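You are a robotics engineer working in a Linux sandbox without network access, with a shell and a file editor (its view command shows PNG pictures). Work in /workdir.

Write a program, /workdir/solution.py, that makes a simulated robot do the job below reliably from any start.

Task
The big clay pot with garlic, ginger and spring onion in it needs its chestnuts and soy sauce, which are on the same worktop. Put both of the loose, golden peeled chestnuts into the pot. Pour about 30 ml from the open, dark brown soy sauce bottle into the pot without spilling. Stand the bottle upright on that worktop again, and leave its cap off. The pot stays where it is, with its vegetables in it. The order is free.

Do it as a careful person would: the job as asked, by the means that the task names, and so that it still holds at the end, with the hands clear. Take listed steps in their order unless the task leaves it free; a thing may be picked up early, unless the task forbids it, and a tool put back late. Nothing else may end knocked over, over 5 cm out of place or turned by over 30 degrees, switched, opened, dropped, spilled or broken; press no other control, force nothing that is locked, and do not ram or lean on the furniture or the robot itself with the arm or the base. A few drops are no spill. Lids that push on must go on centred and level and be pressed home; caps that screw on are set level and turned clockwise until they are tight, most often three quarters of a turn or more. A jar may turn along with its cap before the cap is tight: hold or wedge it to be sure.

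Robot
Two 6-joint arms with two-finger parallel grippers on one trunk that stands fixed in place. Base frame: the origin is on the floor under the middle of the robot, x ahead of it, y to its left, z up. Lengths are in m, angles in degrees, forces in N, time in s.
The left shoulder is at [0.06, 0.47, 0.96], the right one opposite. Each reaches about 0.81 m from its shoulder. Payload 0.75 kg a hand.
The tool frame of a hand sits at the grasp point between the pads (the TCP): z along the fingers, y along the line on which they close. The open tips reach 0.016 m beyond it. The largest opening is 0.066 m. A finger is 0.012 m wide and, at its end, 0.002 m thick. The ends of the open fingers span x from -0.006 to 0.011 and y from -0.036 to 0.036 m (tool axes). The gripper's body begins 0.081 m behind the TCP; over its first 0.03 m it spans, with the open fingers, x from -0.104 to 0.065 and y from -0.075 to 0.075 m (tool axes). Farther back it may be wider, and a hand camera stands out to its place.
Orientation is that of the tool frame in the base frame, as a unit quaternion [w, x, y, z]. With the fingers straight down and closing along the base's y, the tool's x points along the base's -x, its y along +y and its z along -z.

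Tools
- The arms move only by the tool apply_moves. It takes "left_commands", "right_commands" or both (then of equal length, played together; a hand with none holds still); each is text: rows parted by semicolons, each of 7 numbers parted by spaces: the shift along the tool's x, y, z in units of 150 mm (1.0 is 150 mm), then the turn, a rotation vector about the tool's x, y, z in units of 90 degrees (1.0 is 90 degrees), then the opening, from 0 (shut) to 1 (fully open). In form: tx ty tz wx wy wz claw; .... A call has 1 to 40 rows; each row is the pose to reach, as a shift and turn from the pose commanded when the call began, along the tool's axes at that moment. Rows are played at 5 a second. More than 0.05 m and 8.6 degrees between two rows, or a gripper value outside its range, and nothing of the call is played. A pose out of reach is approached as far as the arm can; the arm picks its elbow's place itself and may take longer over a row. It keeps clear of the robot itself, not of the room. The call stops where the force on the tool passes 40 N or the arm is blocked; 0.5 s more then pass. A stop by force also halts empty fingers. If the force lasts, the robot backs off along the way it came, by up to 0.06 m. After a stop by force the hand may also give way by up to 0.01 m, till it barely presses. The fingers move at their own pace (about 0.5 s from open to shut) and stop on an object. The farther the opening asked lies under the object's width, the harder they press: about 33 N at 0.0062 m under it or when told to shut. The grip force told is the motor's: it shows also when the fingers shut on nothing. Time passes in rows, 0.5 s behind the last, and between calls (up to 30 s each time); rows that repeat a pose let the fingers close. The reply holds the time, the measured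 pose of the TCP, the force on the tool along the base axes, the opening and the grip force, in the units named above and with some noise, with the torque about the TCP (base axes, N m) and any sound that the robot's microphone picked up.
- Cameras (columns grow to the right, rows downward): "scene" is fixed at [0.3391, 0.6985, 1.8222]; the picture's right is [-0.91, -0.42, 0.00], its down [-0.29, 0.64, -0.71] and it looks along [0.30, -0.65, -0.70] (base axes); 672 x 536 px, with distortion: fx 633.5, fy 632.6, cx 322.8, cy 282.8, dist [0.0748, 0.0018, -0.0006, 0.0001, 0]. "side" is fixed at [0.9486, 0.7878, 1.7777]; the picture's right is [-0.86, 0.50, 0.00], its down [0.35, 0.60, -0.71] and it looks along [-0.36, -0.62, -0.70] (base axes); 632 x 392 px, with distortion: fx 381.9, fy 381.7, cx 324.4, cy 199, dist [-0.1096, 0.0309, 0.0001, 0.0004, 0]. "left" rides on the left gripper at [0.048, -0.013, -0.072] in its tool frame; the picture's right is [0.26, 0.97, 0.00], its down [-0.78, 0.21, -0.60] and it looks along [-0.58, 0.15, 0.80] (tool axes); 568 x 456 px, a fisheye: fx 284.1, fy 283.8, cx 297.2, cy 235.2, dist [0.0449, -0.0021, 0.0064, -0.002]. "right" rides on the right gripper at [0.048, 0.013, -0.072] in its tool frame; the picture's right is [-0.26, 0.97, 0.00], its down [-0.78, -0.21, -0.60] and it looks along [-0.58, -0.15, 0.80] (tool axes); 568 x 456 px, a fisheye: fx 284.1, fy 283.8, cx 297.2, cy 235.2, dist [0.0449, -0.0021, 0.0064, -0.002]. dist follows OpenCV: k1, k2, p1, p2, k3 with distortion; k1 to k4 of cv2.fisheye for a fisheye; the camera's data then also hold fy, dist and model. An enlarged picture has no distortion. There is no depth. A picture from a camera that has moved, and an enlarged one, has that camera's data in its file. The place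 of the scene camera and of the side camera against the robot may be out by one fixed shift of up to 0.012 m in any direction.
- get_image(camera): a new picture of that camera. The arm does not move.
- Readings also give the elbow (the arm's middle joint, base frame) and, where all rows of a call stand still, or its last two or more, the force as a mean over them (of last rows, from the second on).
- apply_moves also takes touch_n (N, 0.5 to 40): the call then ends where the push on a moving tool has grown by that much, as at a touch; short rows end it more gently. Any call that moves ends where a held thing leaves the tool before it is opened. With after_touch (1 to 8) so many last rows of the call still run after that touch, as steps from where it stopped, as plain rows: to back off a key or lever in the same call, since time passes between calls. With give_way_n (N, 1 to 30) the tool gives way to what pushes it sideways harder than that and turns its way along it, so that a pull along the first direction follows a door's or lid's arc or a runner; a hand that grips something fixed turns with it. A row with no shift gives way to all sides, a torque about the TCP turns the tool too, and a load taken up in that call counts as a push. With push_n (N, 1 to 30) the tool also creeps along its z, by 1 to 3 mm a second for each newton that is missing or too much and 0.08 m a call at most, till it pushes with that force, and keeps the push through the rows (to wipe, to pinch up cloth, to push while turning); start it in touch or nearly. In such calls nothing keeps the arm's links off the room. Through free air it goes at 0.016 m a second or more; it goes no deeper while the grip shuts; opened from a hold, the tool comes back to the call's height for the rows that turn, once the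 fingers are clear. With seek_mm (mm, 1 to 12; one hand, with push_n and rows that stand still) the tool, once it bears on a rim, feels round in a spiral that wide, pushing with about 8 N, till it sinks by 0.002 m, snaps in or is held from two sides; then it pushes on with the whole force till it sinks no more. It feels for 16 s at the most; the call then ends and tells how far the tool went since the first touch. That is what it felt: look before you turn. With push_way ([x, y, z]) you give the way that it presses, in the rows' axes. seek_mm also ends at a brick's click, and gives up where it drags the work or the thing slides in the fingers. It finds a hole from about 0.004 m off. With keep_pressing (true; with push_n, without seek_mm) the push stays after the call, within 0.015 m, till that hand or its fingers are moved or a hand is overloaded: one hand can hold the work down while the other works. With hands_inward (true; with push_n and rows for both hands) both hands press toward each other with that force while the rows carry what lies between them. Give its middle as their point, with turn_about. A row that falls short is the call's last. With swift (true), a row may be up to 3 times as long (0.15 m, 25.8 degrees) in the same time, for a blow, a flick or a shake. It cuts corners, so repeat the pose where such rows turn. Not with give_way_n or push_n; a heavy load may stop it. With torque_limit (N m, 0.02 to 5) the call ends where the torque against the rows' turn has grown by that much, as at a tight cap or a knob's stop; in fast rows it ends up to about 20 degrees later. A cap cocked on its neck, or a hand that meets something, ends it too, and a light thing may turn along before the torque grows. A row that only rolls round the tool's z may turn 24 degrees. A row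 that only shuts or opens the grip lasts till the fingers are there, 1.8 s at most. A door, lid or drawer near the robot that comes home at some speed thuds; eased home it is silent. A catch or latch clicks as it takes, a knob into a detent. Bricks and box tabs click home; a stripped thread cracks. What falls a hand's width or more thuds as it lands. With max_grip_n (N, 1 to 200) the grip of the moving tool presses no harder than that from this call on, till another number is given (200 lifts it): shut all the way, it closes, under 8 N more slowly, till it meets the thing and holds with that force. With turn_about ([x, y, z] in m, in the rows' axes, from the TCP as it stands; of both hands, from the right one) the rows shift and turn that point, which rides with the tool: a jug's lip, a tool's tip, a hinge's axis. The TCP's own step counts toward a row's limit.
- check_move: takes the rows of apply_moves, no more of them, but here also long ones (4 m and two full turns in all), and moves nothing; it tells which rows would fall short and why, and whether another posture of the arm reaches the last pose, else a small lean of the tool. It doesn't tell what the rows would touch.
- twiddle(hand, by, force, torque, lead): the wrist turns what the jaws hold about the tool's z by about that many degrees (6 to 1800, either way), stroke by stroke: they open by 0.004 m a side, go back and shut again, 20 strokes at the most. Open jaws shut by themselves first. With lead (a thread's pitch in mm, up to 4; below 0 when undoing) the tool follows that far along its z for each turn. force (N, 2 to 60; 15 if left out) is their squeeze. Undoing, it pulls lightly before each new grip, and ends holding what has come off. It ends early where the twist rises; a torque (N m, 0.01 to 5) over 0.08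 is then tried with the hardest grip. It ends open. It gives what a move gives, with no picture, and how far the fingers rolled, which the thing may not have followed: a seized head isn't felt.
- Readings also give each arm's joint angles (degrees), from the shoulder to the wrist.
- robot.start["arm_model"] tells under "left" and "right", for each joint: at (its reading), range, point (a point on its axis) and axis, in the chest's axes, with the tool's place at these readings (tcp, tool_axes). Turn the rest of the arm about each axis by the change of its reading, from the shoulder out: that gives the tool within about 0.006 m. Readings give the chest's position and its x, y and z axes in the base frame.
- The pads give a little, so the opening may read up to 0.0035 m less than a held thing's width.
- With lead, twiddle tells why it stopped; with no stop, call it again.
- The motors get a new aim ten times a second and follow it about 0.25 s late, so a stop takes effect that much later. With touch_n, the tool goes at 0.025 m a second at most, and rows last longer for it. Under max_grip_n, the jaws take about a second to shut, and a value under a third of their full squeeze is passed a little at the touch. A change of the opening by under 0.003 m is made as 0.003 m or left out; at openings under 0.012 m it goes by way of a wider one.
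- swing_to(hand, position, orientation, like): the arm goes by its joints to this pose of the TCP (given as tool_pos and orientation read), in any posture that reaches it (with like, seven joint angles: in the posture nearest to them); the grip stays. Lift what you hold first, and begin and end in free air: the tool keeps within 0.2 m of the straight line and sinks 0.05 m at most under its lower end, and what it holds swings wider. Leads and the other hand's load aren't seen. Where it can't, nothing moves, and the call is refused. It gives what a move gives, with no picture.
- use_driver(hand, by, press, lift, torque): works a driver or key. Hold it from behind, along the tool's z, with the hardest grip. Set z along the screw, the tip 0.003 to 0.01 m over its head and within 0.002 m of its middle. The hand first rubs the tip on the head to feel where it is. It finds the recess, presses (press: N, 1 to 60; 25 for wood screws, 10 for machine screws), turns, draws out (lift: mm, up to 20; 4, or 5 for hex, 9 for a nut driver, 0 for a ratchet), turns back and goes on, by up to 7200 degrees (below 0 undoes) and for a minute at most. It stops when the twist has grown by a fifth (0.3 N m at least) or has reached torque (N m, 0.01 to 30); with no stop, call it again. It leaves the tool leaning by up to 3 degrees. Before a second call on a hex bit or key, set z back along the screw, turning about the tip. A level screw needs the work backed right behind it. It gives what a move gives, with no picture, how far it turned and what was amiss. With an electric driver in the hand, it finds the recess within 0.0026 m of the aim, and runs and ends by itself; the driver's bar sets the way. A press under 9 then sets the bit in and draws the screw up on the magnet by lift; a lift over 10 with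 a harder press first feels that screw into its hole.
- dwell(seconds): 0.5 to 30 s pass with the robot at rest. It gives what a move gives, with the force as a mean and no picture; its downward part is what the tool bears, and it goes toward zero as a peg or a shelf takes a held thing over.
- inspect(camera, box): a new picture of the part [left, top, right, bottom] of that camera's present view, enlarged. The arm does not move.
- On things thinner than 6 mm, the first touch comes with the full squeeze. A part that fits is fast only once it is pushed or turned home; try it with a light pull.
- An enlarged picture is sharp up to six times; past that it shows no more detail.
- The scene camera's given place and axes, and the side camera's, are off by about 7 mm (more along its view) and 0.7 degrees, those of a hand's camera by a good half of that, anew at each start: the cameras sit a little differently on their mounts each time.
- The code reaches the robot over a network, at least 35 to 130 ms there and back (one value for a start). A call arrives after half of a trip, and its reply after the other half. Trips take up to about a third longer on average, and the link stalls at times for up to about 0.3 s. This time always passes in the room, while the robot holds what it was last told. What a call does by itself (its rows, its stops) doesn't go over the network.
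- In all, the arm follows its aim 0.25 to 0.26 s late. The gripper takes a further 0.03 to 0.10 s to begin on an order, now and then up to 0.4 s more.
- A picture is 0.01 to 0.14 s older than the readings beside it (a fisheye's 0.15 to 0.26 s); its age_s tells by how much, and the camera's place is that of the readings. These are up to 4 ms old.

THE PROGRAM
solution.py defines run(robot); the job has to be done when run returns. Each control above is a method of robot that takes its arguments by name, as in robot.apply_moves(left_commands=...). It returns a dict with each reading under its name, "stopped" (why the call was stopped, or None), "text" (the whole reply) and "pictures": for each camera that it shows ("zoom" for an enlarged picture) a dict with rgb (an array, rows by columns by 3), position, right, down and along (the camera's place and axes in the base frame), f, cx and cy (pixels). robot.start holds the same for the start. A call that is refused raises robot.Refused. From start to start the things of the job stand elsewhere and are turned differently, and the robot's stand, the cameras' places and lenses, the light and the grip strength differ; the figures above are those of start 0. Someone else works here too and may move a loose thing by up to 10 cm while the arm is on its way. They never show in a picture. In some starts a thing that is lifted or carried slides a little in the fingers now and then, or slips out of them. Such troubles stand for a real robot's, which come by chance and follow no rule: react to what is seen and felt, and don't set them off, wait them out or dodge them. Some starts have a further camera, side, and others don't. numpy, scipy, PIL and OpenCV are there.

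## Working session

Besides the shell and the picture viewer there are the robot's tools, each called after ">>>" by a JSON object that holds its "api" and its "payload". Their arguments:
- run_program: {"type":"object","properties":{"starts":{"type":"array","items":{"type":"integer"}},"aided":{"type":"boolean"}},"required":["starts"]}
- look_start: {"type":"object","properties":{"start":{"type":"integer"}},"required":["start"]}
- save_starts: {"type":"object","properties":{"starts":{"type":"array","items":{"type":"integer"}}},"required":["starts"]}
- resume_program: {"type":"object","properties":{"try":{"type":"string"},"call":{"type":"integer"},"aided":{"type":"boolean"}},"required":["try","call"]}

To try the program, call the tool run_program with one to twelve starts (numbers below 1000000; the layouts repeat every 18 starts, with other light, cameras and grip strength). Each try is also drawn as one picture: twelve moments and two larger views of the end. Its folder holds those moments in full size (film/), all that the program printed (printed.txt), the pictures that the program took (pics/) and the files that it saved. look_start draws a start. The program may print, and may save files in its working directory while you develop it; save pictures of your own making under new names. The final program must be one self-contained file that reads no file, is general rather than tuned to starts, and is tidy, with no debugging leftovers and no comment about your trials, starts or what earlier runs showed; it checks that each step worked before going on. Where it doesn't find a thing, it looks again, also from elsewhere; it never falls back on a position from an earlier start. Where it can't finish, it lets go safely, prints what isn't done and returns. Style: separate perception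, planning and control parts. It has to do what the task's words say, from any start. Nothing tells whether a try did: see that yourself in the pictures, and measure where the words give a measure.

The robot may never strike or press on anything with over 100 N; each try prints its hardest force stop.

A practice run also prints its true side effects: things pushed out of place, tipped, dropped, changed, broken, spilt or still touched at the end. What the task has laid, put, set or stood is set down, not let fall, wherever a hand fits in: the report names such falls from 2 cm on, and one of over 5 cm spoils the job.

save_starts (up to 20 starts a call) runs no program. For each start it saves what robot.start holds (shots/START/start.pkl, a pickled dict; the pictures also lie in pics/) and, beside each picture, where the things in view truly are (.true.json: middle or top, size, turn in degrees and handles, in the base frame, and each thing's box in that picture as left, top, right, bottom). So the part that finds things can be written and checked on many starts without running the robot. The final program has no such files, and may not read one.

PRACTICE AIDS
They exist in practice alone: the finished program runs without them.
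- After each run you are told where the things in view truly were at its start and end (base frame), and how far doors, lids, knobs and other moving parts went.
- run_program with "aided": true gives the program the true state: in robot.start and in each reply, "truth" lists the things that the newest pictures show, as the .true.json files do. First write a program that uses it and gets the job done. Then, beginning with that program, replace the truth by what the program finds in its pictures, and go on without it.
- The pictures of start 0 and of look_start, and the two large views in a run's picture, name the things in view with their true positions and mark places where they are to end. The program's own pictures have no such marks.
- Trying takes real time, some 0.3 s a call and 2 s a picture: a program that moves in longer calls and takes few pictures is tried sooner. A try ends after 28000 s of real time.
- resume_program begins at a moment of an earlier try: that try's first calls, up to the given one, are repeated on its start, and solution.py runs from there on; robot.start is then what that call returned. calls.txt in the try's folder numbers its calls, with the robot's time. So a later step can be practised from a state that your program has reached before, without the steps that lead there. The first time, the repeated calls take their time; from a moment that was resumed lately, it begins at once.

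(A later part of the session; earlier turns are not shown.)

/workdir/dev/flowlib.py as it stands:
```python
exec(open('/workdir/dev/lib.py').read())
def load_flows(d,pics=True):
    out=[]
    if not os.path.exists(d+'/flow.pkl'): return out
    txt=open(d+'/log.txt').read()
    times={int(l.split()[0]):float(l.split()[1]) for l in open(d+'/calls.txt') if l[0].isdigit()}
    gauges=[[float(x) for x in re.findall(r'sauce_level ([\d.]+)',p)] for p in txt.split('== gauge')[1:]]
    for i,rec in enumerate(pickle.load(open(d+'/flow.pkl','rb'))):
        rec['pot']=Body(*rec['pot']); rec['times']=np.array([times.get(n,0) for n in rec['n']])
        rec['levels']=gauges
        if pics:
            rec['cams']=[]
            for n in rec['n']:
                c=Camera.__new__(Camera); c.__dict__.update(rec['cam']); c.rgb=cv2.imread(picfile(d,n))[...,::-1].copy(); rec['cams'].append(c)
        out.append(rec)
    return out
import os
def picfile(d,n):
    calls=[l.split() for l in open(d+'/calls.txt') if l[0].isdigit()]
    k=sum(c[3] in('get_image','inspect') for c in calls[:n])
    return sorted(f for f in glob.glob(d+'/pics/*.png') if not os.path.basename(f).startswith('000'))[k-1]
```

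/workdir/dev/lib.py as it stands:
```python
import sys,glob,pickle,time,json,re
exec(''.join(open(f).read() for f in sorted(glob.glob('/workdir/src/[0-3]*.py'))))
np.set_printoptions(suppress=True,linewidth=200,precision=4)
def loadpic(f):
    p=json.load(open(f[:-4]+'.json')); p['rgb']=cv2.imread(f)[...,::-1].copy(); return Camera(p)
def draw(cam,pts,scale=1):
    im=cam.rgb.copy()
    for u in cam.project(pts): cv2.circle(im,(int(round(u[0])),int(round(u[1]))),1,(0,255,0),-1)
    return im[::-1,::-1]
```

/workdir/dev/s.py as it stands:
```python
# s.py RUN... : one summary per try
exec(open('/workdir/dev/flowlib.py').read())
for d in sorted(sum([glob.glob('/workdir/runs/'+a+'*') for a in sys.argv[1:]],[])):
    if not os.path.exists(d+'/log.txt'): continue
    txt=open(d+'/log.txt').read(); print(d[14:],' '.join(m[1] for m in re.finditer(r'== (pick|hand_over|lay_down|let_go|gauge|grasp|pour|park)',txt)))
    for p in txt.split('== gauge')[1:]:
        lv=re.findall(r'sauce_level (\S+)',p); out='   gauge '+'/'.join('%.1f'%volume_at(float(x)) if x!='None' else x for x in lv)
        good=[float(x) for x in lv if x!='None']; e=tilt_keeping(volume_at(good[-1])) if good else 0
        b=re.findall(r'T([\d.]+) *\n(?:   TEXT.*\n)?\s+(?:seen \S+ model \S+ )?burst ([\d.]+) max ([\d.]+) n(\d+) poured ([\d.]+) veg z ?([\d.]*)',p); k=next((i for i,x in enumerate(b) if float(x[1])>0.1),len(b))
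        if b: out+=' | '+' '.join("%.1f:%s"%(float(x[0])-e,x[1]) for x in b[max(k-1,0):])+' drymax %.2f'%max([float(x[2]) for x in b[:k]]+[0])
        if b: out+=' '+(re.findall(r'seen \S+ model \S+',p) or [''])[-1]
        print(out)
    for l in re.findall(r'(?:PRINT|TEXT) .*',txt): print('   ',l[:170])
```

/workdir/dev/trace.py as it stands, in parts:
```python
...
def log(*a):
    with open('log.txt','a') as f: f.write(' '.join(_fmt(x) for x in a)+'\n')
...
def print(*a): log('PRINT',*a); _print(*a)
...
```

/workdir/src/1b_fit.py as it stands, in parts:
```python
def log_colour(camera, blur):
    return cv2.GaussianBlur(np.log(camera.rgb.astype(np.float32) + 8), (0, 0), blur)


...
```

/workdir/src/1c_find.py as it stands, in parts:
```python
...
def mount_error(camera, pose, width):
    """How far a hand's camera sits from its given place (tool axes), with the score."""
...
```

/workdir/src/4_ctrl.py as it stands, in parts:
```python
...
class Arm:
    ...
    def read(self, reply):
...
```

View /workdir/dev/v.png

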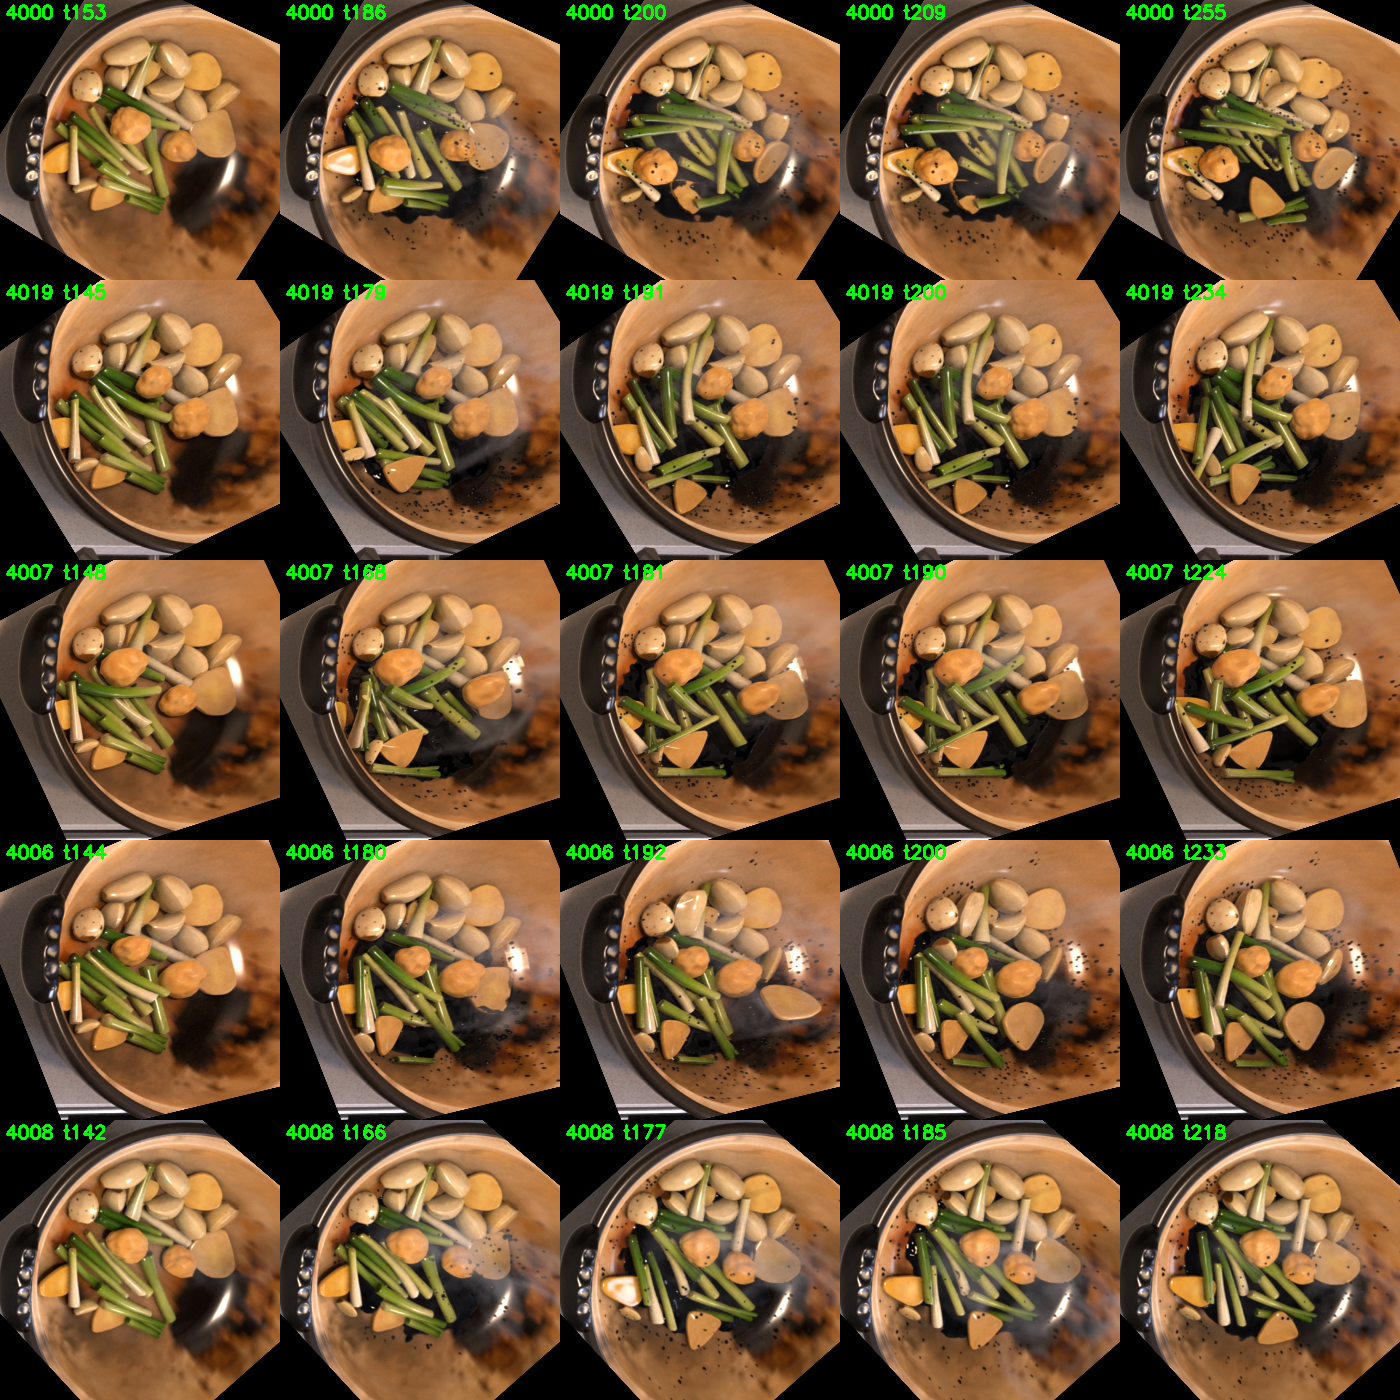

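```bash
cd /workdir && python3 dev/s.py 022 024 | cut -c1-100 | paste - - - - | sed 's/  */ /g' | cut -c1-170 | head -30; for s in 4005 4006 4008; do grep -n "TEXT\|SOUND" runs/031_start$s/log.txt | cut -c1-200 | head -5; done; grep -c . runs/031_start4021/log.txt; grep -n "find_nuts\|PRINT\|== pick\|nut_blob\|peeled" runs/031_start4021/log.txt | cut -c1-220 | head -60
```

```text
022_start114 gauge grasp gauge	 gauge 147.1/148.8	 gauge 115.5/120.1/114.6	 PRINT about 33 ml of sauce poured
 PRINT Done.	022_start117 gauge grasp gauge	 gauge 185.9/185.9	 gauge 138.7/138.7
 PRINT about 47 ml of sauce poured	 PRINT Done.	022_start123 gauge grasp gauge	 gauge 180.8/159.3/165.2/159.3
 gauge 115.9/115.1	 PRINT about 44 ml of sauce poured	 PRINT Done.	022_start126 gauge grasp gauge
 gauge 139.9/139.9	 gauge 96.1/96.5	 TEXT heard: thud	 PRINT about 44 ml of sauce poured
 PRINT Done.	022_start127 gauge grasp gauge grasp gauge	 gauge 174.5/174.5	 gauge 174.1/174.9
 gauge 107.9/108.3	 PRINT sauce: the bottle is not where the hand is going	 PRINT about 66 ml of sauce poured	 PRINT Done.
022_start128 gauge grasp gauge	 gauge 166.5/166.5	 gauge None/None/None/None	 TEXT right hand out of reach, approached as far as the arm can: row 8 (row 8: the arm can't 
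 TEXT right hand out of reach, approached as far as the arm can: row 3 (row 3: the arm can't take	 TEXT right hand out of reach, approached as far as the arm can: row 1 (
022_start133 gauge grasp gauge	 gauge 155.1/155.1	 gauge 126.4/126.9	 TEXT heard: thud
 TEXT heard: thud	 PRINT about 28 ml of sauce poured	 PRINT Done.	022_start151 gauge grasp gauge
 gauge 145.8/153.4/145.8	 gauge 125.2/125.2	 PRINT about 21 ml of sauce poured	 PRINT Done.
024_start117 gauge grasp gauge	 gauge 185.9/185.9	 gauge 162.7/162.3	 PRINT about 23 ml of sauce poured
 PRINT Done.	024_start123 gauge grasp gauge	 gauge 159.3/159.3	 gauge 134.5/134.0
 PRINT about 25 ml of sauce poured	 PRINT Done.	024_start126 gauge grasp gauge	 gauge 139.9/140.8
 gauge 114.6/114.6	 PRINT about 26 ml of sauce poured	 PRINT Done.	024_start133 gauge grasp gauge
 gauge 155.1/165.2/155.1	 gauge 139.1/145.0/139.1	 PRINT about 16 ml of sauce poured	 PRINT Done.
257:   TEXT heard: thud
101:   TEXT stops so far: 1, the hardest at 40 N stopped in row 1 (left hand): the force on the tool passed its limit at 40 N (the readings are from after the stop); the commanded pose is now the meas
103:   TEXT stops so far: 1, the hardest at 40 N
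105:   TEXT stops so far: 1, the hardest at 40 N
110:   TEXT stops so far: 1, the hardest at 40 N
112:   TEXT stops so far: 1, the hardest at 40 N
440
3:PRINT layout 7 L
8: #2 get_image left [(peeled ch, [0.6, 0.302, 0.921], 10), (clay pot, [0.62, 0.02, 0.965], 0), (peeled ch, [0.52, 0.289, 0.921], 11), (soy sauce, [0.537, -0.219, 1.004], 0)]
14:    find_nuts ([0.6098 0.2945 0.9164], [0.5277 0.2828 0.9164]) 
29:== pick left [0.5277 0.2828 0.9164] wall 21
33:    find_nuts ([0.5237 0.2869 0.9146]) 
38:    nut_blob None 
39:PRINT chestnut: it is not where the hand is going
47:    find_nuts ([0.6085 0.2949 0.9159], [0.5272 0.2832 0.9159]) 
54:== pick left [0.5272 0.2832 0.9159] wall 42
57:    find_nuts () 
58:PRINT chestnut: it is gone from its place
66:    find_nuts ([0.6091 0.2953 0.9166], [0.5277 0.2832 0.9166]) 
73:== pick left [0.5277 0.2832 0.9166] wall 60
76:    find_nuts () 
77:PRINT chestnut: it is gone from its place
85:    find_nuts ([0.6084 0.2949 0.9153], [0.5265 0.2835 0.9153]) 
92:== pick left [0.5265 0.2835 0.9153] wall 76
95:    find_nuts ([0.6056 0.2983 0.914 ], [0.524  0.2861 0.914 ]) 
99:    nut_blob None 
100:PRINT chestnut: it is not where the hand is going
108:    find_nuts ([0.6094 0.2953 0.9161], [0.5272 0.2836 0.9161]) 
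115:== pick left [0.5272 0.2836 0.9161] wall 95
118:    find_nuts () 
119:PRINT chestnut: it is gone from its place
127:    find_nuts ([0.6093 0.2944 0.9157], [0.5271 0.2825 0.9157]) 
134:== pick left [0.5271 0.2825 0.9157] wall 108
137:    find_nuts () 
138:PRINT chestnut: it is gone from its place
146:    find_nuts ([0.6098 0.2941 0.9154], [0.5272 0.2821 0.9154]) 
153:== pick left [0.5272 0.2821 0.9154] wall 122
156:    find_nuts ([0.6055 0.2967 0.9147], [0.5238 0.2846 0.9147]) 
161:    nut_blob None 
162:PRINT chestnut: it is not where the hand is going
170:    find_nuts ([0.609  0.2954 0.9159], [0.5275 0.2833 0.9159]) 
177:== pick left [0.5275 0.2833 0.9159] wall 140
180:    find_nuts ([0.5248 0.2843 0.9143]) 
185:    nut_blob None 
186:PRINT chestnut: it is not where the hand is going
194:    find_nuts ([0.6098 0.2942 0.9164], [0.5281 0.2822 0.9164]) 
201:== pick left [0.5281 0.2822 0.9164] wall 163
204:    find_nuts ([0.6032 0.298  0.9158], [0.5228 0.286  0.9158]) 
209:    nut_blob Blob([0.0708 0.0828] True) 
214:    nut_blob Blob([0.0948 0.1134] True) 
218:    nut_blob Blob([0.1115 0.1337] True) 
222:    nut_blob Blob([0.1517 0.1787] True) 
232: #102 get_image left [(peeled ch, [0.616, 0.051, 1.043], 27)]
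244: #110 get_image left [(peeled ch, [0.661, 0.039, 0.94], 25)]
247:    find_nuts ([0.6112 0.2929 0.9171]) 
254:== pick left [0.6112 0.2929 0.9171] wall 366
257:    find_nuts ([0.6036 0.2993 0.9157]) 
262:    nut_blob Blob([0.086  0.1015] True) 
267:    nut_blob Blob([0.1064 0.1276] True) 
271:    nut_blob Blob([0.1314 0.159 ] True) 
275:    nut_blob Blob([0.1628 0.2024] True) 
285: #129 get_image left [(peeled ch, [0.587, 0.008, 1.045], 19)]
297: #137 get_image right [(peeled ch, [0.624, -0.011, 0.932], 10), (peeled ch, [0.659, 0.04, 0.939], 21)]
411: #358 get_image right [(peeled ch, [0.623, -0.013, 0.932], 10), (peeled ch, [0.655, 0.051, 0.933], 24), (soy sauce, [0.531, -0.219, 1.165], 11)]
414: #360 get_image right [(peeled ch, [0.654, 0.051, 0.933], 24), (soy sauce, [0.53, -0.224, 1.08], 2)]
438:PRINT about 28 ml of sauce poured
440:PRINT Done.
```

```bash
cd /workdir && cat > dev/t58.py <<'E'
exec(open('/workdir/dev/flowlib.py').read())
d='runs/031_start4021'; txt=open(d+'/log.txt').read()
ns=[int(n) for n in re.findall(r' #(\d+) get_image left.*\n(?:    mount_error.*\n)?    (?:find_nuts \(\)|nut_blob None)',txt)]; print(ns)
ims=[]
for n in ns[:4]:
    f=picfile(d,n); cam=loadpic(f); print(f)
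    colour = log_colour(cam, 0.8)
    warmth, redness = colour[..., 0] - colour[..., 2], colour[..., 0] - colour[..., 1]
    bright = colour[..., 0] - np.percentile(colour[..., 0], 97)
    pale = (bright > -0.7) & (colour[..., 0] < 5.5)
    pale &= warmth <= np.percentile(warmth[pale], 50)
    print(np.median(warmth[pale]),np.median(redness[pale]))
    warmth, redness = warmth - np.median(warmth[pale]), redness - np.median(redness[pale])
    glare = colour[..., 0] > np.log(253)
    mask = np.where(glare, warmth > 0.17, (warmth > 0.31) & (redness > 0.04) & (bright > -1.5))
    ims.append(np.vstack([cam.rgb[::-1,::-1,::-1],np.dstack([pale*120,mask*255,glare*255]).astype(np.uint8)[::-1,::-1]]))
cv2.imwrite('dev/v.png',np.hstack(ims[:3]))
E
python3 dev/t58.py
```

```text
[15, 23, 31, 41, 49, 57, 68, 79]
runs/031_start4021/pics/017_left.png
0.15488768 0.111996174
runs/031_start4021/pics/027_left.png
0.15264273 0.11065197
runs/031_start4021/pics/037_left.png
0.14814043 0.108710766
runs/031_start4021/pics/049_left.png
0.1473124 0.108368635
```

View /workdir/dev/v.png

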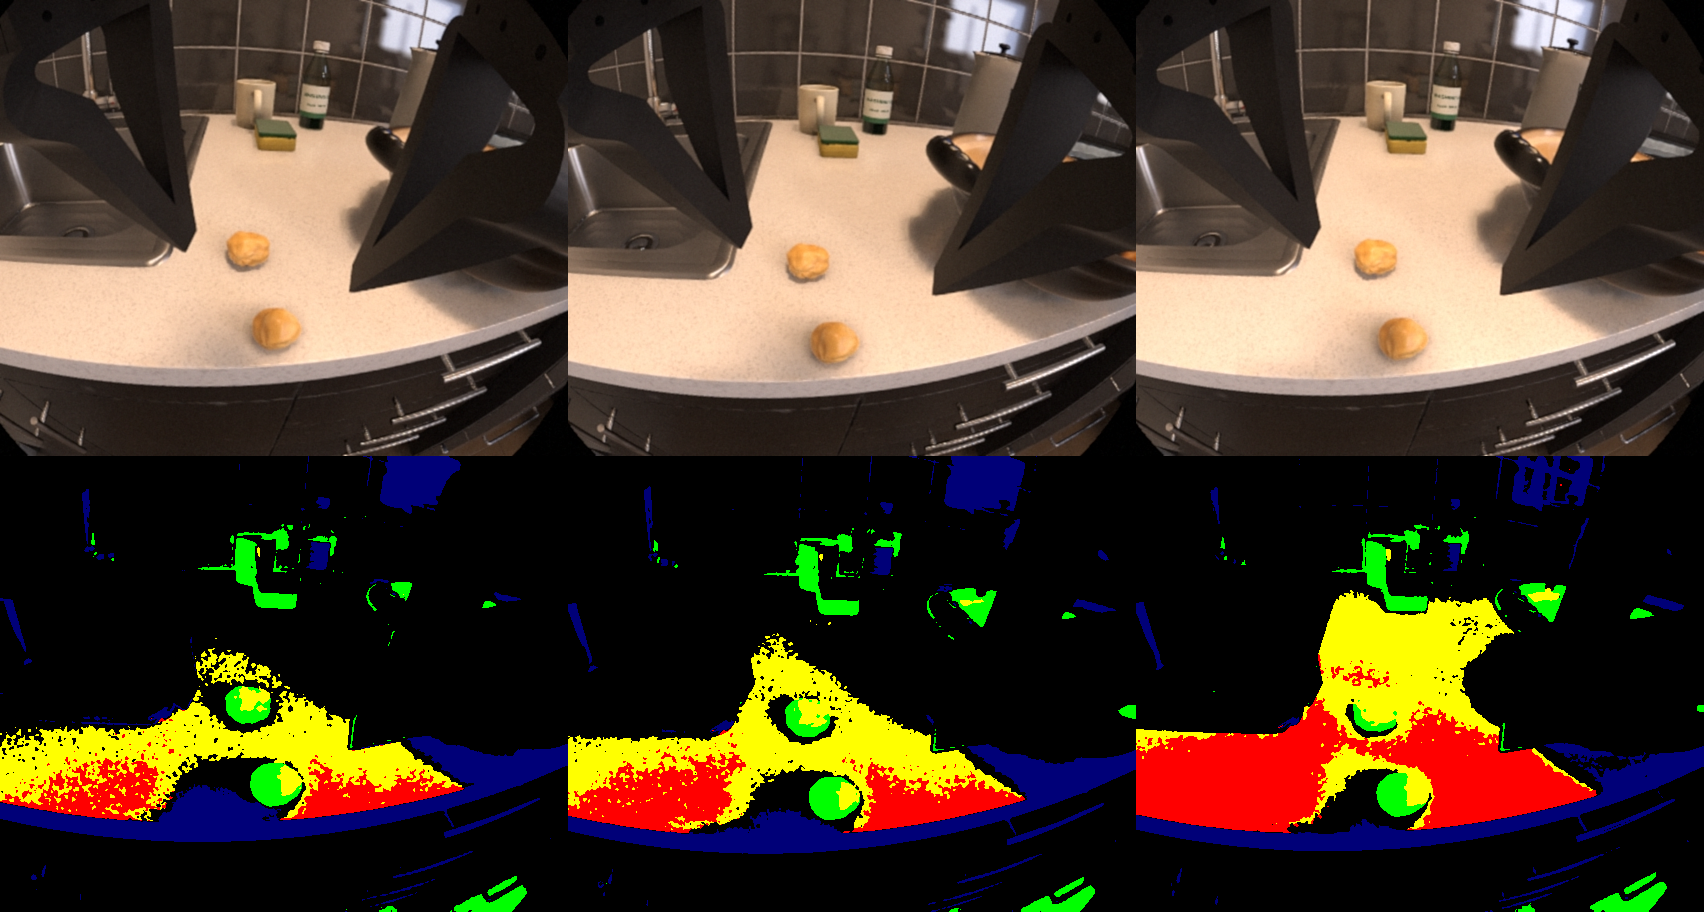

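```bash
cd /workdir && ls src dev | head -150 && cat mk.sh && wc -l src/*.py
```

```text
dev:
Q.pkl
base.py
bfit.py
cat.py
dbg.py
drops
fakemove.py
feats.pkl
fits.pkl
flow.py
flowlib.py
flows_017.pkl
flows_025.pkl
h1.py
h2.py
h3.py
h4.py
h5.py
hop.py
hop2.py
hop3.py
hop4.py
hop5.py
l.sh
lg.py
lib.py
m0.png
m1.png
m2.png
mont.py
nopour.py
nut.py
ov.py
potcal.py
pours
pours.py
prof.pkl
prof.py
rims.pkl
s.py
sc.py
seqs.py
solution_026.py
solution_030.py
src_013
src_027
src_029
t.py
t10.py
t11.py
t12.py
t13.py
t14.py
t15.py
t16.py
t17.py
t18.py
t19.py
t2.py
t20.py
t21.py
t22.py
t23.py
t24.py
t25.py
t26.py
t27.py
t28.py
t29.py
t3.py
t30.py
t31.py
t32.py
t33.py
t34.py
t35.py
t36.py
t37.py
t38.py
t39.py
t4.py
t40.py
t41.py
t42.py
t43.py
t44.py
t45.py
t46.py
t47.py
t48.py
t49.py
t5.py
t50.py
t51.npy
t51.py
t52.py
t53.py
t54.py
t55.py
t56.py
t57.py
t58.py
t6.py
t7.py
t8.py
t9.py
table.py
tr.py
trace.py
v.png
v2.png
x1.py
x2.py
x3.py

src:
0_geom.py
1a_cam.py
1b_fit.py
1c_find.py
2_kin.py
3_plan.py
4_ctrl.py
5_job.py
#!/bin/sh
# mk.sh [extra files]: builds solution.py
cd /workdir; cat src/*.py "$@" > solution.py; python3 -m py_compile solution.py && rm -rf __pycache__
  107 src/0_geom.py
   63 src/1a_cam.py
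  154 src/1b_fit.py
  250 src/1c_find.py
   85 src/2_kin.py
  227 src/3_plan.py
  219 src/4_ctrl.py
  449 src/5_job.py
 1554 total
```

```bash
cd /workdir && cat dev/solution_030.py | sed -n 1,520p
```

```text
"""Puts the two chestnuts into the clay pot and pours about 30 ml of soy sauce after them.

Lengths are in m, angles in degrees and volumes in ml.  The parts are geometry,
perception (pictures to places), planning (places to poses), control (poses to
moves) and the job, which ties them together and checks every step.
"""
import warnings
from collections import namedtuple

import cv2
import numpy as np
from scipy.optimize import least_squares
from scipy.spatial.transform import Rotation

# ======================================================================================
# Sizes of the things, and geometry
# ======================================================================================

UP = np.array([0.0, 0.0, 1.0])
WORKTOP = 0.91
FULL_OPENING = 0.066

RIM_RADIUS, RIM_HEIGHT = 0.145, 0.095      # where the pot's pale inside meets its dark lip
NUT_HEIGHT = 0.011                         # of a chestnut's middle over what it lies on
BOTTLE_HEIGHT = 0.188
BOTTLE_WALL = np.array([[0.027, 0.005], [0.0269, 0.109], [0.0256, 0.116],
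                        [0.0128, 0.1527], [0.0129, 0.186]])          # radius, height
LABEL_EDGES = (0.0293, 0.0873, 0.0984)
SAUCE_RADIUS = 0.0259


class Trouble(Exception):
    """A step did not work."""


def require(condition, complaint):
    if not condition:
        raise Trouble(complaint)


def unit(v):
    return v / np.linalg.norm(v, axis=-1, keepdims=True)


def turn(rotation_vector):
    return Rotation.from_rotvec(rotation_vector).as_matrix()


def turn_between(a, b):
    """The least rotation that takes direction a to direction b."""
    normal = np.cross(a, b)
    size = np.linalg.norm(normal) + 1e-12
    return turn(normal / size * np.arctan2(size, a @ b))


def angle_between(a, b):
    return np.degrees(np.arccos(np.clip(unit(a) @ unit(b), -1, 1)))


def across(axis, toward=(0.8, 0.6, 0.0)):
    """Two directions at right angles to an axis, the first as near to `toward` as may be."""
    first = unit(toward - (axis @ toward) * axis)
    return first, np.cross(axis, first)


def heading(yaw):
    return np.array([np.cos(np.radians(yaw)), np.sin(np.radians(yaw)), 0.0])


def bearing(v):
    return np.degrees(np.arctan2(v[1], v[0]))


def at_height(p, z):
    return np.array([p[0], p[1], z])


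def tool_axes(yaw, pitch, roll=0.0):
    """Axes of a tool that points toward `yaw`, `pitch` below level, camera underneath."""
    level = np.array([[0.0, 0.0, 1.0], [0.0, 1.0, 0.0], [-1.0, 0.0, 0.0]])
    return Rotation.from_euler("ZYX", [yaw, pitch, roll], degrees=True).as_matrix() @ level


class Pose(namedtuple("Pose", "p R")):
    """Place and axes of a tool."""

    def to_base(self, points):
        return self.p + np.asarray(points) @ self.R.T

    def to_tool(self, points):
        return (np.asarray(points) - self.p) @ self.R

    def shifted(self, shift):
        return Pose(self.p + shift, self.R)

    def backed(self, distance):
        return self.shifted(-distance * self.R[:, 2])


def pose_with(point, place, axes):
    """The pose with these axes that brings a point of the tool frame to a place."""
    return Pose(place - axes @ point, axes)


Body = namedtuple("Body", "foot axis")     # a round thing: middle of its foot, and its axis


# ======================================================================================
# Perception
# ======================================================================================

class Camera:
    """A picture with the lens and the place that it was taken from."""

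    def __init__(self, picture):
        self.rgb = np.asarray(picture["rgb"])
        self.size = np.array(self.rgb.shape[1::-1])
        self.position = np.array(picture["position"], float)
        axes = np.stack([picture["right"], picture["down"], picture["along"]], 1)
        self.axes = Rotation.from_matrix(axes).as_matrix()
        self.focal = np.array([picture["f"], picture.get("fy", picture["f"])], float)
        self.centre = np.array([picture["cx"], picture["cy"]], float)
        self.dist = np.array(picture.get("dist", np.zeros(5)), float)
        self.fisheye = picture.get("model") == "fisheye"

    def swing(self, pivot, rotation):
        self.position, self.axes = pivot + rotation @ (self.position - pivot), rotation @ self.axes

    def project(self, points):
        x, y, z = np.moveaxis((np.asarray(points, float) - self.position) @ self.axes, -1, 0)
        if self.fisheye:
            off = np.hypot(x, y) + 1e-12
            angle = np.minimum(np.arctan2(off, z), 1.6)
            scale = angle * np.polyval(np.r_[self.dist[::-1], 1], angle ** 2) / off
            x, y = x * scale, y * scale
        else:
            k1, k2, p1, p2, k3 = self.dist
            x, y = x / np.maximum(z, 1e-3), y / np.maximum(z, 1e-3)
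            r2 = np.minimum(x * x + y * y, 2.0)
            scale = 1 + r2 * (k1 + r2 * (k2 + r2 * k3))
            x, y = (x * scale + 2 * p1 * x * y + p2 * (r2 + 2 * x * x),
                    y * scale + 2 * p2 * x * y + p1 * (r2 + 2 * y * y))
        return np.stack([x, y], -1) * self.focal + self.centre

    def rays(self, pixels):
        lens = np.eye(3)
        lens[[0, 1], [0, 1]], lens[:2, 2] = self.focal, self.centre
        undistort = cv2.fisheye.undistortPoints if self.fisheye else cv2.undistortPoints
        flat = undistort(np.asarray(pixels, float).reshape(-1, 1, 2), lens, self.dist)[:, 0]
        return unit(np.c_[flat, np.ones(len(flat))] @ self.axes.T)

    def shows(self, pixels):
        return ((pixels > 2) & (pixels < self.size - 3)).all(-1)

    def box(self, points):
        pixels = self.project(points)
        low = np.clip(pixels.min(0), 0, self.size - 12)
        high = np.clip(pixels.max(0), low + 12, self.size)
        return [int(v) for v in (*low, *high)]


def sample(image, pixels):
    """The image's values between pixels; zero outside it."""
    flat = np.asarray(pixels, np.float32).reshape(-1, 2)
    sheet = np.pad(flat, ((0, -len(flat) % 1024), (0, 0))).reshape(-1, 1024, 2)
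    values = cv2.remap(image, sheet, None, cv2.INTER_LINEAR, borderMode=cv2.BORDER_CONSTANT)
    channels = image.shape[2:]
    return values.reshape((-1,) + channels)[:len(flat)].reshape(pixels.shape[:-1] + channels)


def log_colour(camera, blur):
    return cv2.GaussianBlur(np.log(camera.rgb.astype(np.float32) + 8), (0, 0), blur)


def gradients(image):
    return [cv2.Sobel(image, -1, dx, 1 - dx, ksize=1) / 2 for dx in (1, 0)]


def orange(camera):
    """From 0 to 1: how much a pixel has the colour of a chestnut or of the pot's inside."""
    colour = log_colour(camera, 0.8)
    warmth = colour[..., 0] - colour[..., 2]
    bright = colour[..., 0] - np.percentile(colour[..., 0], 97)
    return np.clip((warmth - 0.35) / 0.25, 0, 1) * np.clip((bright + 1.5) / 0.5, 0, 1)


REACHES = (14, 10, 8, 6, 4, 3, 2, 1.5, 1)  # pixels within which a fit seeks edges, round by round


class Edges:
    """Measures how well the points of an outline lie on edges that run their way."""

    FAIR = 0.05                            # the slope of log colour that counts as half an edge
    LEAST_IN_VIEW = 0.7

    def __init__(self, camera):
        self.camera = camera
        gx, gy = gradients(log_colour(camera, 1.2))
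        self.field = np.dstack([(gx * gx).sum(2), (gx * gy).sum(2), (gy * gy).sum(2)])

    def energy(self, pixels, normals):
        xx, xy, yy = np.moveaxis(sample(self.field, pixels), -1, 0)
        nx, ny = np.moveaxis(normals, -1, 0)
        along = xx * nx * nx + 2 * xy * nx * ny + yy * ny * ny
        return np.maximum(along - 4 * (xx + yy - along), 0)

    def lay(self, points, tangents):
        pixels = self.camera.project(points)
        way = unit(self.camera.project(points + tangents * 1e-4) - pixels + 1e-12)
        return pixels, np.stack([-way[..., 1], way[..., 0]], -1)

    def score(self, points, tangents):
        """From 0 to 1; a part of the outline may be out of view."""
        pixels, normals = self.lay(points, tangents)
        energy = self.energy(pixels, normals)
        in_view = np.maximum(self.camera.shows(pixels).mean(-1), self.LEAST_IN_VIEW)
        return (energy / (energy + self.FAIR ** 2)).mean(-1) / in_view

    def offsets(self, pixels, normals, reach):
        """How far along each normal the nearest edge lies, and how sure that is."""
        steps = np.arange(-int(2.5 * reach) - 2, int(2.5 * reach) + 2.5, 0.5)
        energy = self.energy(pixels[:, None] + normals[:, None] * steps[:, None], normals[:, None])
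        peak = (energy >= np.roll(energy, 1, 1)) & (energy > np.roll(energy, -1, 1))
        weight = peak * energy / (energy + self.FAIR ** 2) * np.exp(-(steps / reach) ** 2 / 2)
        total = weight.sum(1)
        return (weight * steps).sum(1) / (total + 1e-9), total / (total + 0.3)

    def fit(self, outline, spread, reaches):
        """The parameters, near zero by `spread`, that put outline(parameters) on the edges."""
        x, prior = np.zeros(len(spread)), np.diag(1 / np.array(spread) ** 2)
        for reach in np.repeat(reaches, 2):
            pixels, normals = self.lay(*outline(x))
            offset, weight = self.offsets(pixels, normals, reach)
            slope = np.stack([((self.camera.project(outline(x + dx)[0]) - pixels) * normals).sum(1)
                              for dx in np.eye(len(x)) * 1e-4], 1) / 1e-4
            weight = weight / (reach ** 2 + offset ** 2)
            x = x + np.linalg.solve(slope.T @ (slope * weight[:, None]) + prior,
                                    slope.T @ (weight * offset) - prior @ x)
        return x, self.score(*outline(x))

    def fit_body(self, shape, body, lean, reaches):
        """Shifts and leans a round body till its outline fits; returns it with its score."""
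        sideways = np.array(across(body.axis))

        def moved(x):
            axis = unit(body.axis + x[3:] @ sideways)
            return Body(body.foot + x[:3] + (body.axis - axis) * 0.09, axis)

        x, score = self.fit(lambda x: shape(moved(x), self.camera.position),
                            [0.02, 0.02, 0.02, lean, lean], reaches)
        return moved(x), score


class RimEdges(Edges):
    """Only edges that are light and orange on their inner side and dark on their outer side."""

    LEAST_IN_VIEW = 0.4

    def __init__(self, camera):
        self.camera, self.orange = camera, orange(camera)
        self.red = log_colour(camera, 1.2)[..., 0]
        self.field = np.dstack(gradients(self.red))

    def energy(self, pixels, normals):
        fall = np.maximum(-(sample(self.field, pixels) * normals).sum(-1), 0)
        inside = np.max([sample(self.orange, pixels - normals * d) for d in (2, 5, 9)], 0)
        light = np.min([sample(self.red, pixels - normals * d) for d in (2, 4)], 0)
        step = light - sample(self.red, pixels + normals * 3)
        return (fall * inside * np.clip((step - 0.15) / 0.3, 0, 1)) ** 2


def ring(body, radius, height, angles, eye):
    """Points and tangents of a circle round a body; angle 0 is the side that faces the eye."""
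    front, side = across(body.axis, eye - body.foot)
    cos, sin = np.cos(np.radians(angles))[:, None], np.sin(np.radians(angles))[:, None]
    return (body.foot + height * body.axis + radius * (cos * front + sin * side),
            cos * side - sin * front)


def pot_outline(pot, eye):
    return ring(pot, RIM_RADIUS, RIM_HEIGHT, np.arange(0, 360, 3), eye)


def bottle_outline(bottle, eye):
    front, side = across(bottle.axis, eye - bottle.foot)
    distance, height = (eye - bottle.foot) @ front, (eye - bottle.foot) @ bottle.axis
    parts = [ring(bottle, 0.0269, 0.0025, np.linspace(-70, 70, 24), eye),
             ring(bottle, 0.0158, 0.171, np.linspace(-90, 90, 12), eye),
             ring(bottle, 0.0132, BOTTLE_HEIGHT, np.arange(0, 360, 24), eye)]
    parts += [ring(bottle, 0.0276, z, np.linspace(-50, 50, 10), eye) for z in LABEL_EDGES]
    for low, high, count in zip(BOTTLE_WALL, BOTTLE_WALL[1:], (36, 3, 16, 12)):
        radius, z = np.linspace(low, high, 2 * count + 1)[1::2].T[..., None]
        taper = (high[0] - low[0]) / (high[1] - low[1])
        cos = np.clip((radius + taper * (height - z)) / distance, -1, 1)
        for sign in (-1, 1):
            out = cos * front + sign * np.sqrt(1 - cos ** 2) * side
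            parts.append((bottle.foot + radius * out + z * bottle.axis, out * taper + bottle.axis))
    return tuple(np.vstack(part) for part in zip(*parts))


def find_pot(camera, leans=(0,)):
    """The pot's place and score; `leans` are the errors of the camera's pitch to allow for."""
    edges, cell = RimEdges(camera), 0.006
    grid = np.stack(np.meshgrid(np.arange(0.2, 1.3, cell), np.arange(-0.8, 0.8, cell),
                                [WORKTOP + RIM_HEIGHT], indexing="ij"), -1)[:, :, 0]
    beyond = np.hypot(*np.mgrid[-29:30, -29:30]) * cell - RIM_RADIUS
    kernel = (abs(beyond + 0.012) < 0.011) - 1.0 * (abs(beyond - 0.014) < 0.011)
    found = []
    for lean in leans:
        tilt = turn(unit(np.cross(camera.axes[:, 2], UP)) * np.radians(lean))
        plane = camera.position + (grid - camera.position) @ tilt.T
        votes = cv2.filter2D(sample(edges.orange, camera.project(plane)), -1, kernel)
        centre = plane.reshape(-1, 3)[votes.argmax()]
        guess = Body(centre - tilt[:, 2] * RIM_HEIGHT, tilt[:, 2])
        lean_doubt = 0.06 if len(leans) > 1 else 0.005
        found.append(edges.fit_body(pot_outline, guess, lean_doubt, REACHES[2:]))
    return max(found, key=lambda item: item[1])


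def refind_pot(camera, pot):
    """The pot near where it is thought to be, with its score."""
    return RimEdges(camera).fit_body(pot_outline, pot, 0.02, REACHES)


def best_bottle(edges, guesses, shifts, keep):
    """Tries a bottle at every guess moved by every shift, and fits the best few."""
    tried = []
    for guess in guesses:
        points, tangents = bottle_outline(guess, edges.camera.position)
        scores = edges.score(points[::2] + shifts[:, None], tangents[::2])
        tried += [(score, guess.foot + shift, guess.axis) for score, shift in zip(scores, shifts)]
    fits, used = [], []
    for _, foot, axis in sorted(tried, key=lambda item: -item[0]):
        if all(np.linalg.norm(foot - other) > 0.012 for other in used):
            used.append(foot)
            fits.append(edges.fit_body(bottle_outline, Body(foot, axis), 0.08, REACHES[3:]))
        if len(fits) == keep:
            break
    return max(fits, key=lambda item: item[1])


def find_bottle(camera, feet, tile):
    """The bottle that stands within the square tiles round the given feet, with its score."""
    steps = np.arange(-tile / 2, tile / 2, 0.004)
    shifts = np.array([[x, y, 0] for x in steps for y in steps])
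    return best_bottle(Edges(camera), [Body(foot, UP) for foot in feet], shifts, 6)


def refind_bottle(camera, bottle, span):
    """The bottle within about `span` of where it is thought to be, with its score."""
    sight = bottle.foot + bottle.axis * 0.09 - camera.position
    ways = np.array([*across(unit(sight), bottle.axis), unit(sight)])
    steps = np.arange(-span, span + 1e-6, max(np.linalg.norm(sight) / 110, span / 14))
    shifts = np.array([[a, b, c] for a in steps for b in steps for c in (-span / 2, 0, span / 2)])
    return best_bottle(Edges(camera), [bottle], shifts @ ways, 4)


def refind_held(camera, pose, held):
    """The bottle in the hand (tool frame), which may have slid or swung between the pads."""
    edges, found = Edges(camera), []
    pinch = held.foot + held.axis * grip_height(held)
    heights = np.arange(0.04, 0.175, 0.0025)
    for angle in np.radians(np.arange(-27, 28, 3)):
        axis = turn([0, angle, 0]) @ held.axis
        for height in heights:
            found.append(Body(pose.to_base(pinch - axis * height), pose.R @ axis))
    shifts = np.outer([-0.008, -0.004, 0, 0.004, 0.008], pose.R[:, 2])
    bottle, score = best_bottle(edges, found, shifts, 4)
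    return Body(pose.to_tool(bottle.foot), pose.R.T @ bottle.axis), score


def grip_height(held):
    """How far over its foot a bottle is held."""
    return -held.foot @ held.axis


def held_by_width(held, width):
    """The bottle in the hand, slid down as far as fingers that close to `width` tell."""
    if width > 0.044:
        return held
    height = np.interp(width / 2 + 0.0015, [0.0128, 0.0256], [0.162, 0.116])
    return Body(held.foot + held.axis * (grip_height(held) - height), held.axis)


def bottle_corners(bottle, eye):
    side = across(bottle.axis, eye - bottle.foot)[1]
    return [bottle.foot + bottle.axis * z + side * y + np.cross(side, bottle.axis) * x
            for z, reach in ((-0.005, 0.035), (0.11, 0.04), (BOTTLE_HEIGHT, 0.022))
            for x in (-reach, reach) for y in (-reach, reach)]


def sauce_level(camera, bottle):
    """The sauce's height in a bottle seen steeply from above, by the far edge of its surface."""
    eye, step = camera.position, 0.0002
    heights = np.arange(0.03, 0.0955, step)
    wall = (ring(bottle, SAUCE_RADIUS, 0, np.linspace(115, 245, 53), eye)[0]
            + heights[:, None, None] * bottle.axis)
    red = log_colour(camera, 0.8)[..., 0]
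    above, below = (sum(sample(red, camera.project(wall + bottle.axis * sign * d))
                        for d in (0.0005, 0.001)) / 2 for sign in (1, -1))
    # The label may hide a point whose line of sight leaves the bottle below the label's top.
    sight, outward = unit(eye - wall), wall[0] - bottle.foot - heights[0] * bottle.axis
    rise = sight @ bottle.axis
    chord = -2 * (sight * outward).sum(-1) / (1 - rise ** 2)
    open_to_view = heights[:, None] + chord * rise > LABEL_EDGES[-1] + 0.002
    scores = ((np.tanh((above - below) / 0.7) * open_to_view).sum(1)
              / np.maximum(open_to_view.sum(1), 25))
    if scores.max() < 0.2:
        return None
    first = np.argmax(scores > 0.6 * scores.max())
    return heights[first + scores[first:first + 12].argmax()]


def finger_outline(pose, width):
    """The edges of the two fingertips that a hand's camera sees against the room."""
    edges = (([-0.0023, 0, 0.016], [0.0073, 0, 0.016], 6),
             ([-0.0023, 0, 0.016], [-0.0092, 0, -0.024], 12),
             ([0.0073, 0.0018, 0.016], [0.0171, 0.0145, -0.024], 12))
    points, tangents = [], []
    for sign in (-1, 1):
        for start, end, count in edges:
            line = (np.linspace(start, end, 2 * count + 1)[1::2] + [0, width / 2, 0]) * [1, sign, 1]
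            points.append(line)
            tangents.append(np.tile(unit(line[-1] - line[0]), (count, 1)))
    return pose.to_base(np.vstack(points)), np.vstack(tangents) @ pose.R.T


def mount_error(camera, pose, width):
    """How far a hand's camera sits from its given place (tool axes), with the score."""
    edges, (points, tangents) = Edges(camera), finger_outline(pose, width)
    shifts = np.mgrid[-9:10, -9:10, -10:11:2].reshape(3, -1).T * 0.001
    rough = shifts[edges.score(points - (shifts @ pose.R.T)[:, None], tangents).argmax()]
    fine, score = edges.fit(lambda x: (points - pose.R @ (rough + x), tangents),
                            [0.004] * 3, (3, 2, 1.5))
    return rough + fine, score


Blob = namedtuple("Blob", "ray radii clean")   # radii in radians, the smaller first


def split_touching(mask):
    """Parts a mask of round things that touch, by the largest discs that fit into it."""
    depth = cv2.distanceTransform(mask, cv2.DIST_L2, 5)
    pixels, depths = np.c_[columns, rows], depth[rows, columns]
    best = depths.argmax()
    beyond = np.linalg.norm(pixels - pixels[best], axis=1) - depths[best]
    second = np.where(beyond > 0.45 * depths[best], depths, 0).argmax()
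    waist = sample(depth, np.linspace(pixels[best], pixels[second], 20)).min()
    if depths[second] < 0.55 * depths[best] or waist > 0.9 * depths[second] - 1:
        return [pixels]
    nearer = beyond < np.linalg.norm(pixels - pixels[second], axis=1) - depths[second]
    return [pixels[nearer], pixels[~nearer]]


def golden_blobs(camera):
    """Roundish golden patches; a `clean` one has the colour and the pale surround of a chestnut."""
    colour = log_colour(camera, 0.8)
    warmth, redness = colour[..., 0] - colour[..., 2], colour[..., 0] - colour[..., 1]
    bright = colour[..., 0] - np.percentile(colour[..., 0], 97)
    pale = (bright > -0.7) & (colour[..., 0] < 5.5)
    pale &= warmth <= np.percentile(warmth[pale], 50)
    warmth, redness = warmth - np.median(warmth[pale]), redness - np.median(redness[pale])
    glare = colour[..., 0] > np.log(253)   # where red is cut off, the colours read paler
    mask = np.where(glare, warmth > 0.17, (warmth > 0.31) & (redness > 0.04) & (bright > -1.5))
    mask = cv2.morphologyEx(mask.astype(np.uint8), cv2.MORPH_OPEN, np.ones((3, 3), np.uint8))
    golden = glare | ((warmth > 0.42) & (redness > 0.1) & (redness < 0.36) & (bright > -1.0))
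    bare = (warmth < 0.25) & (redness > -0.12) & (bright > -1.0)
    blobs = []
    for contour in cv2.findContours(mask, cv2.RETR_EXTERNAL, cv2.CHAIN_APPROX_NONE)[0]:
        if len(contour) < 12 or not camera.shows(contour[:, 0]).all():
            continue
        whole = cv2.drawContours(np.zeros_like(mask), [contour], 0, 1, cv2.FILLED)
        surround = (cv2.dilate(whole, np.ones((9, 9), np.uint8))
                    > cv2.dilate(whole, np.ones((5, 5), np.uint8)))
        for part in split_touching(whole):
            hull = cv2.fillConvexPoly(np.zeros_like(mask), cv2.convexHull(part), 1) > 0
            if len(part) < 12 or mask[hull].mean() < 0.8:
                continue
            rays = camera.rays(np.argwhere(hull)[:, ::-1])
            radii = 2 * np.sqrt(np.abs(np.linalg.eigvalsh(np.cov(rays.T))[1:]))
            radii -= 0.7 / camera.focal[0]     # blur widens a patch
            clean = golden[hull].mean() > 0.5 and bare[surround].mean() > 0.65
            if radii[0] > 0.55 * radii[1]:
                blobs.append(Blob(unit(rays.mean(0)), radii, clean))
    return blobs


def find_nuts(camera, pot):
    """The chestnuts that lie on the worktop that the pot stands on."""
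    nuts = []
    for blob in golden_blobs(camera):
        distance = (pot.foot[2] + NUT_HEIGHT - camera.position[2]) / min(blob.ray[2], -0.1)
        place, sizes = camera.position + distance * blob.ray, 2 * blob.radii * distance
        at_rim = camera.position + blob.ray * (distance - RIM_HEIGHT / max(-blob.ray[2], 0.1))
        if (blob.clean and sizes[0] > 0.018 and 0.024 < sizes[1] < 0.048
                and np.linalg.norm((at_rim - pot.foot)[:2]) > RIM_RADIUS
                and place[0] > pot.foot[0] - 0.17 and np.linalg.norm(place - pot.foot) < 0.55):
            nuts.append(place)
    return nuts


def nut_blob(camera, nut, gate):
    """The patch of a chestnut's size whose ray passes nearest to `nut`, if within `gate`."""
    sight = nut - camera.position
    distance = np.linalg.norm(sight)
    blobs = [(np.linalg.norm(blob.ray * distance - sight), blob) for blob in golden_blobs(camera)
             if 0.011 < blob.radii[1] * distance < 0.027]
    miss, blob = min(blobs, key=lambda item: item[0], default=(np.inf, None))
    return blob if miss < gate else None


def locate_nut(sightings, guess, doubt, radius, radius_doubt):
    """Middle and radius of a chestnut from (eye, blob) pairs; the last ray counts most."""
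    def misfit(x):
        errors = [(x[:3] - guess) / doubt, [(x[3] - radius) / radius_doubt]]
        for age, (eye, blob) in enumerate(reversed(sightings)):
            sight = x[:3] - eye
            errors.append((unit(sight) - blob.ray) / (0.012 if age else 0.002))
            errors.append([(blob.radii[1] * np.linalg.norm(sight) / x[3] - 1) / 0.025])
```

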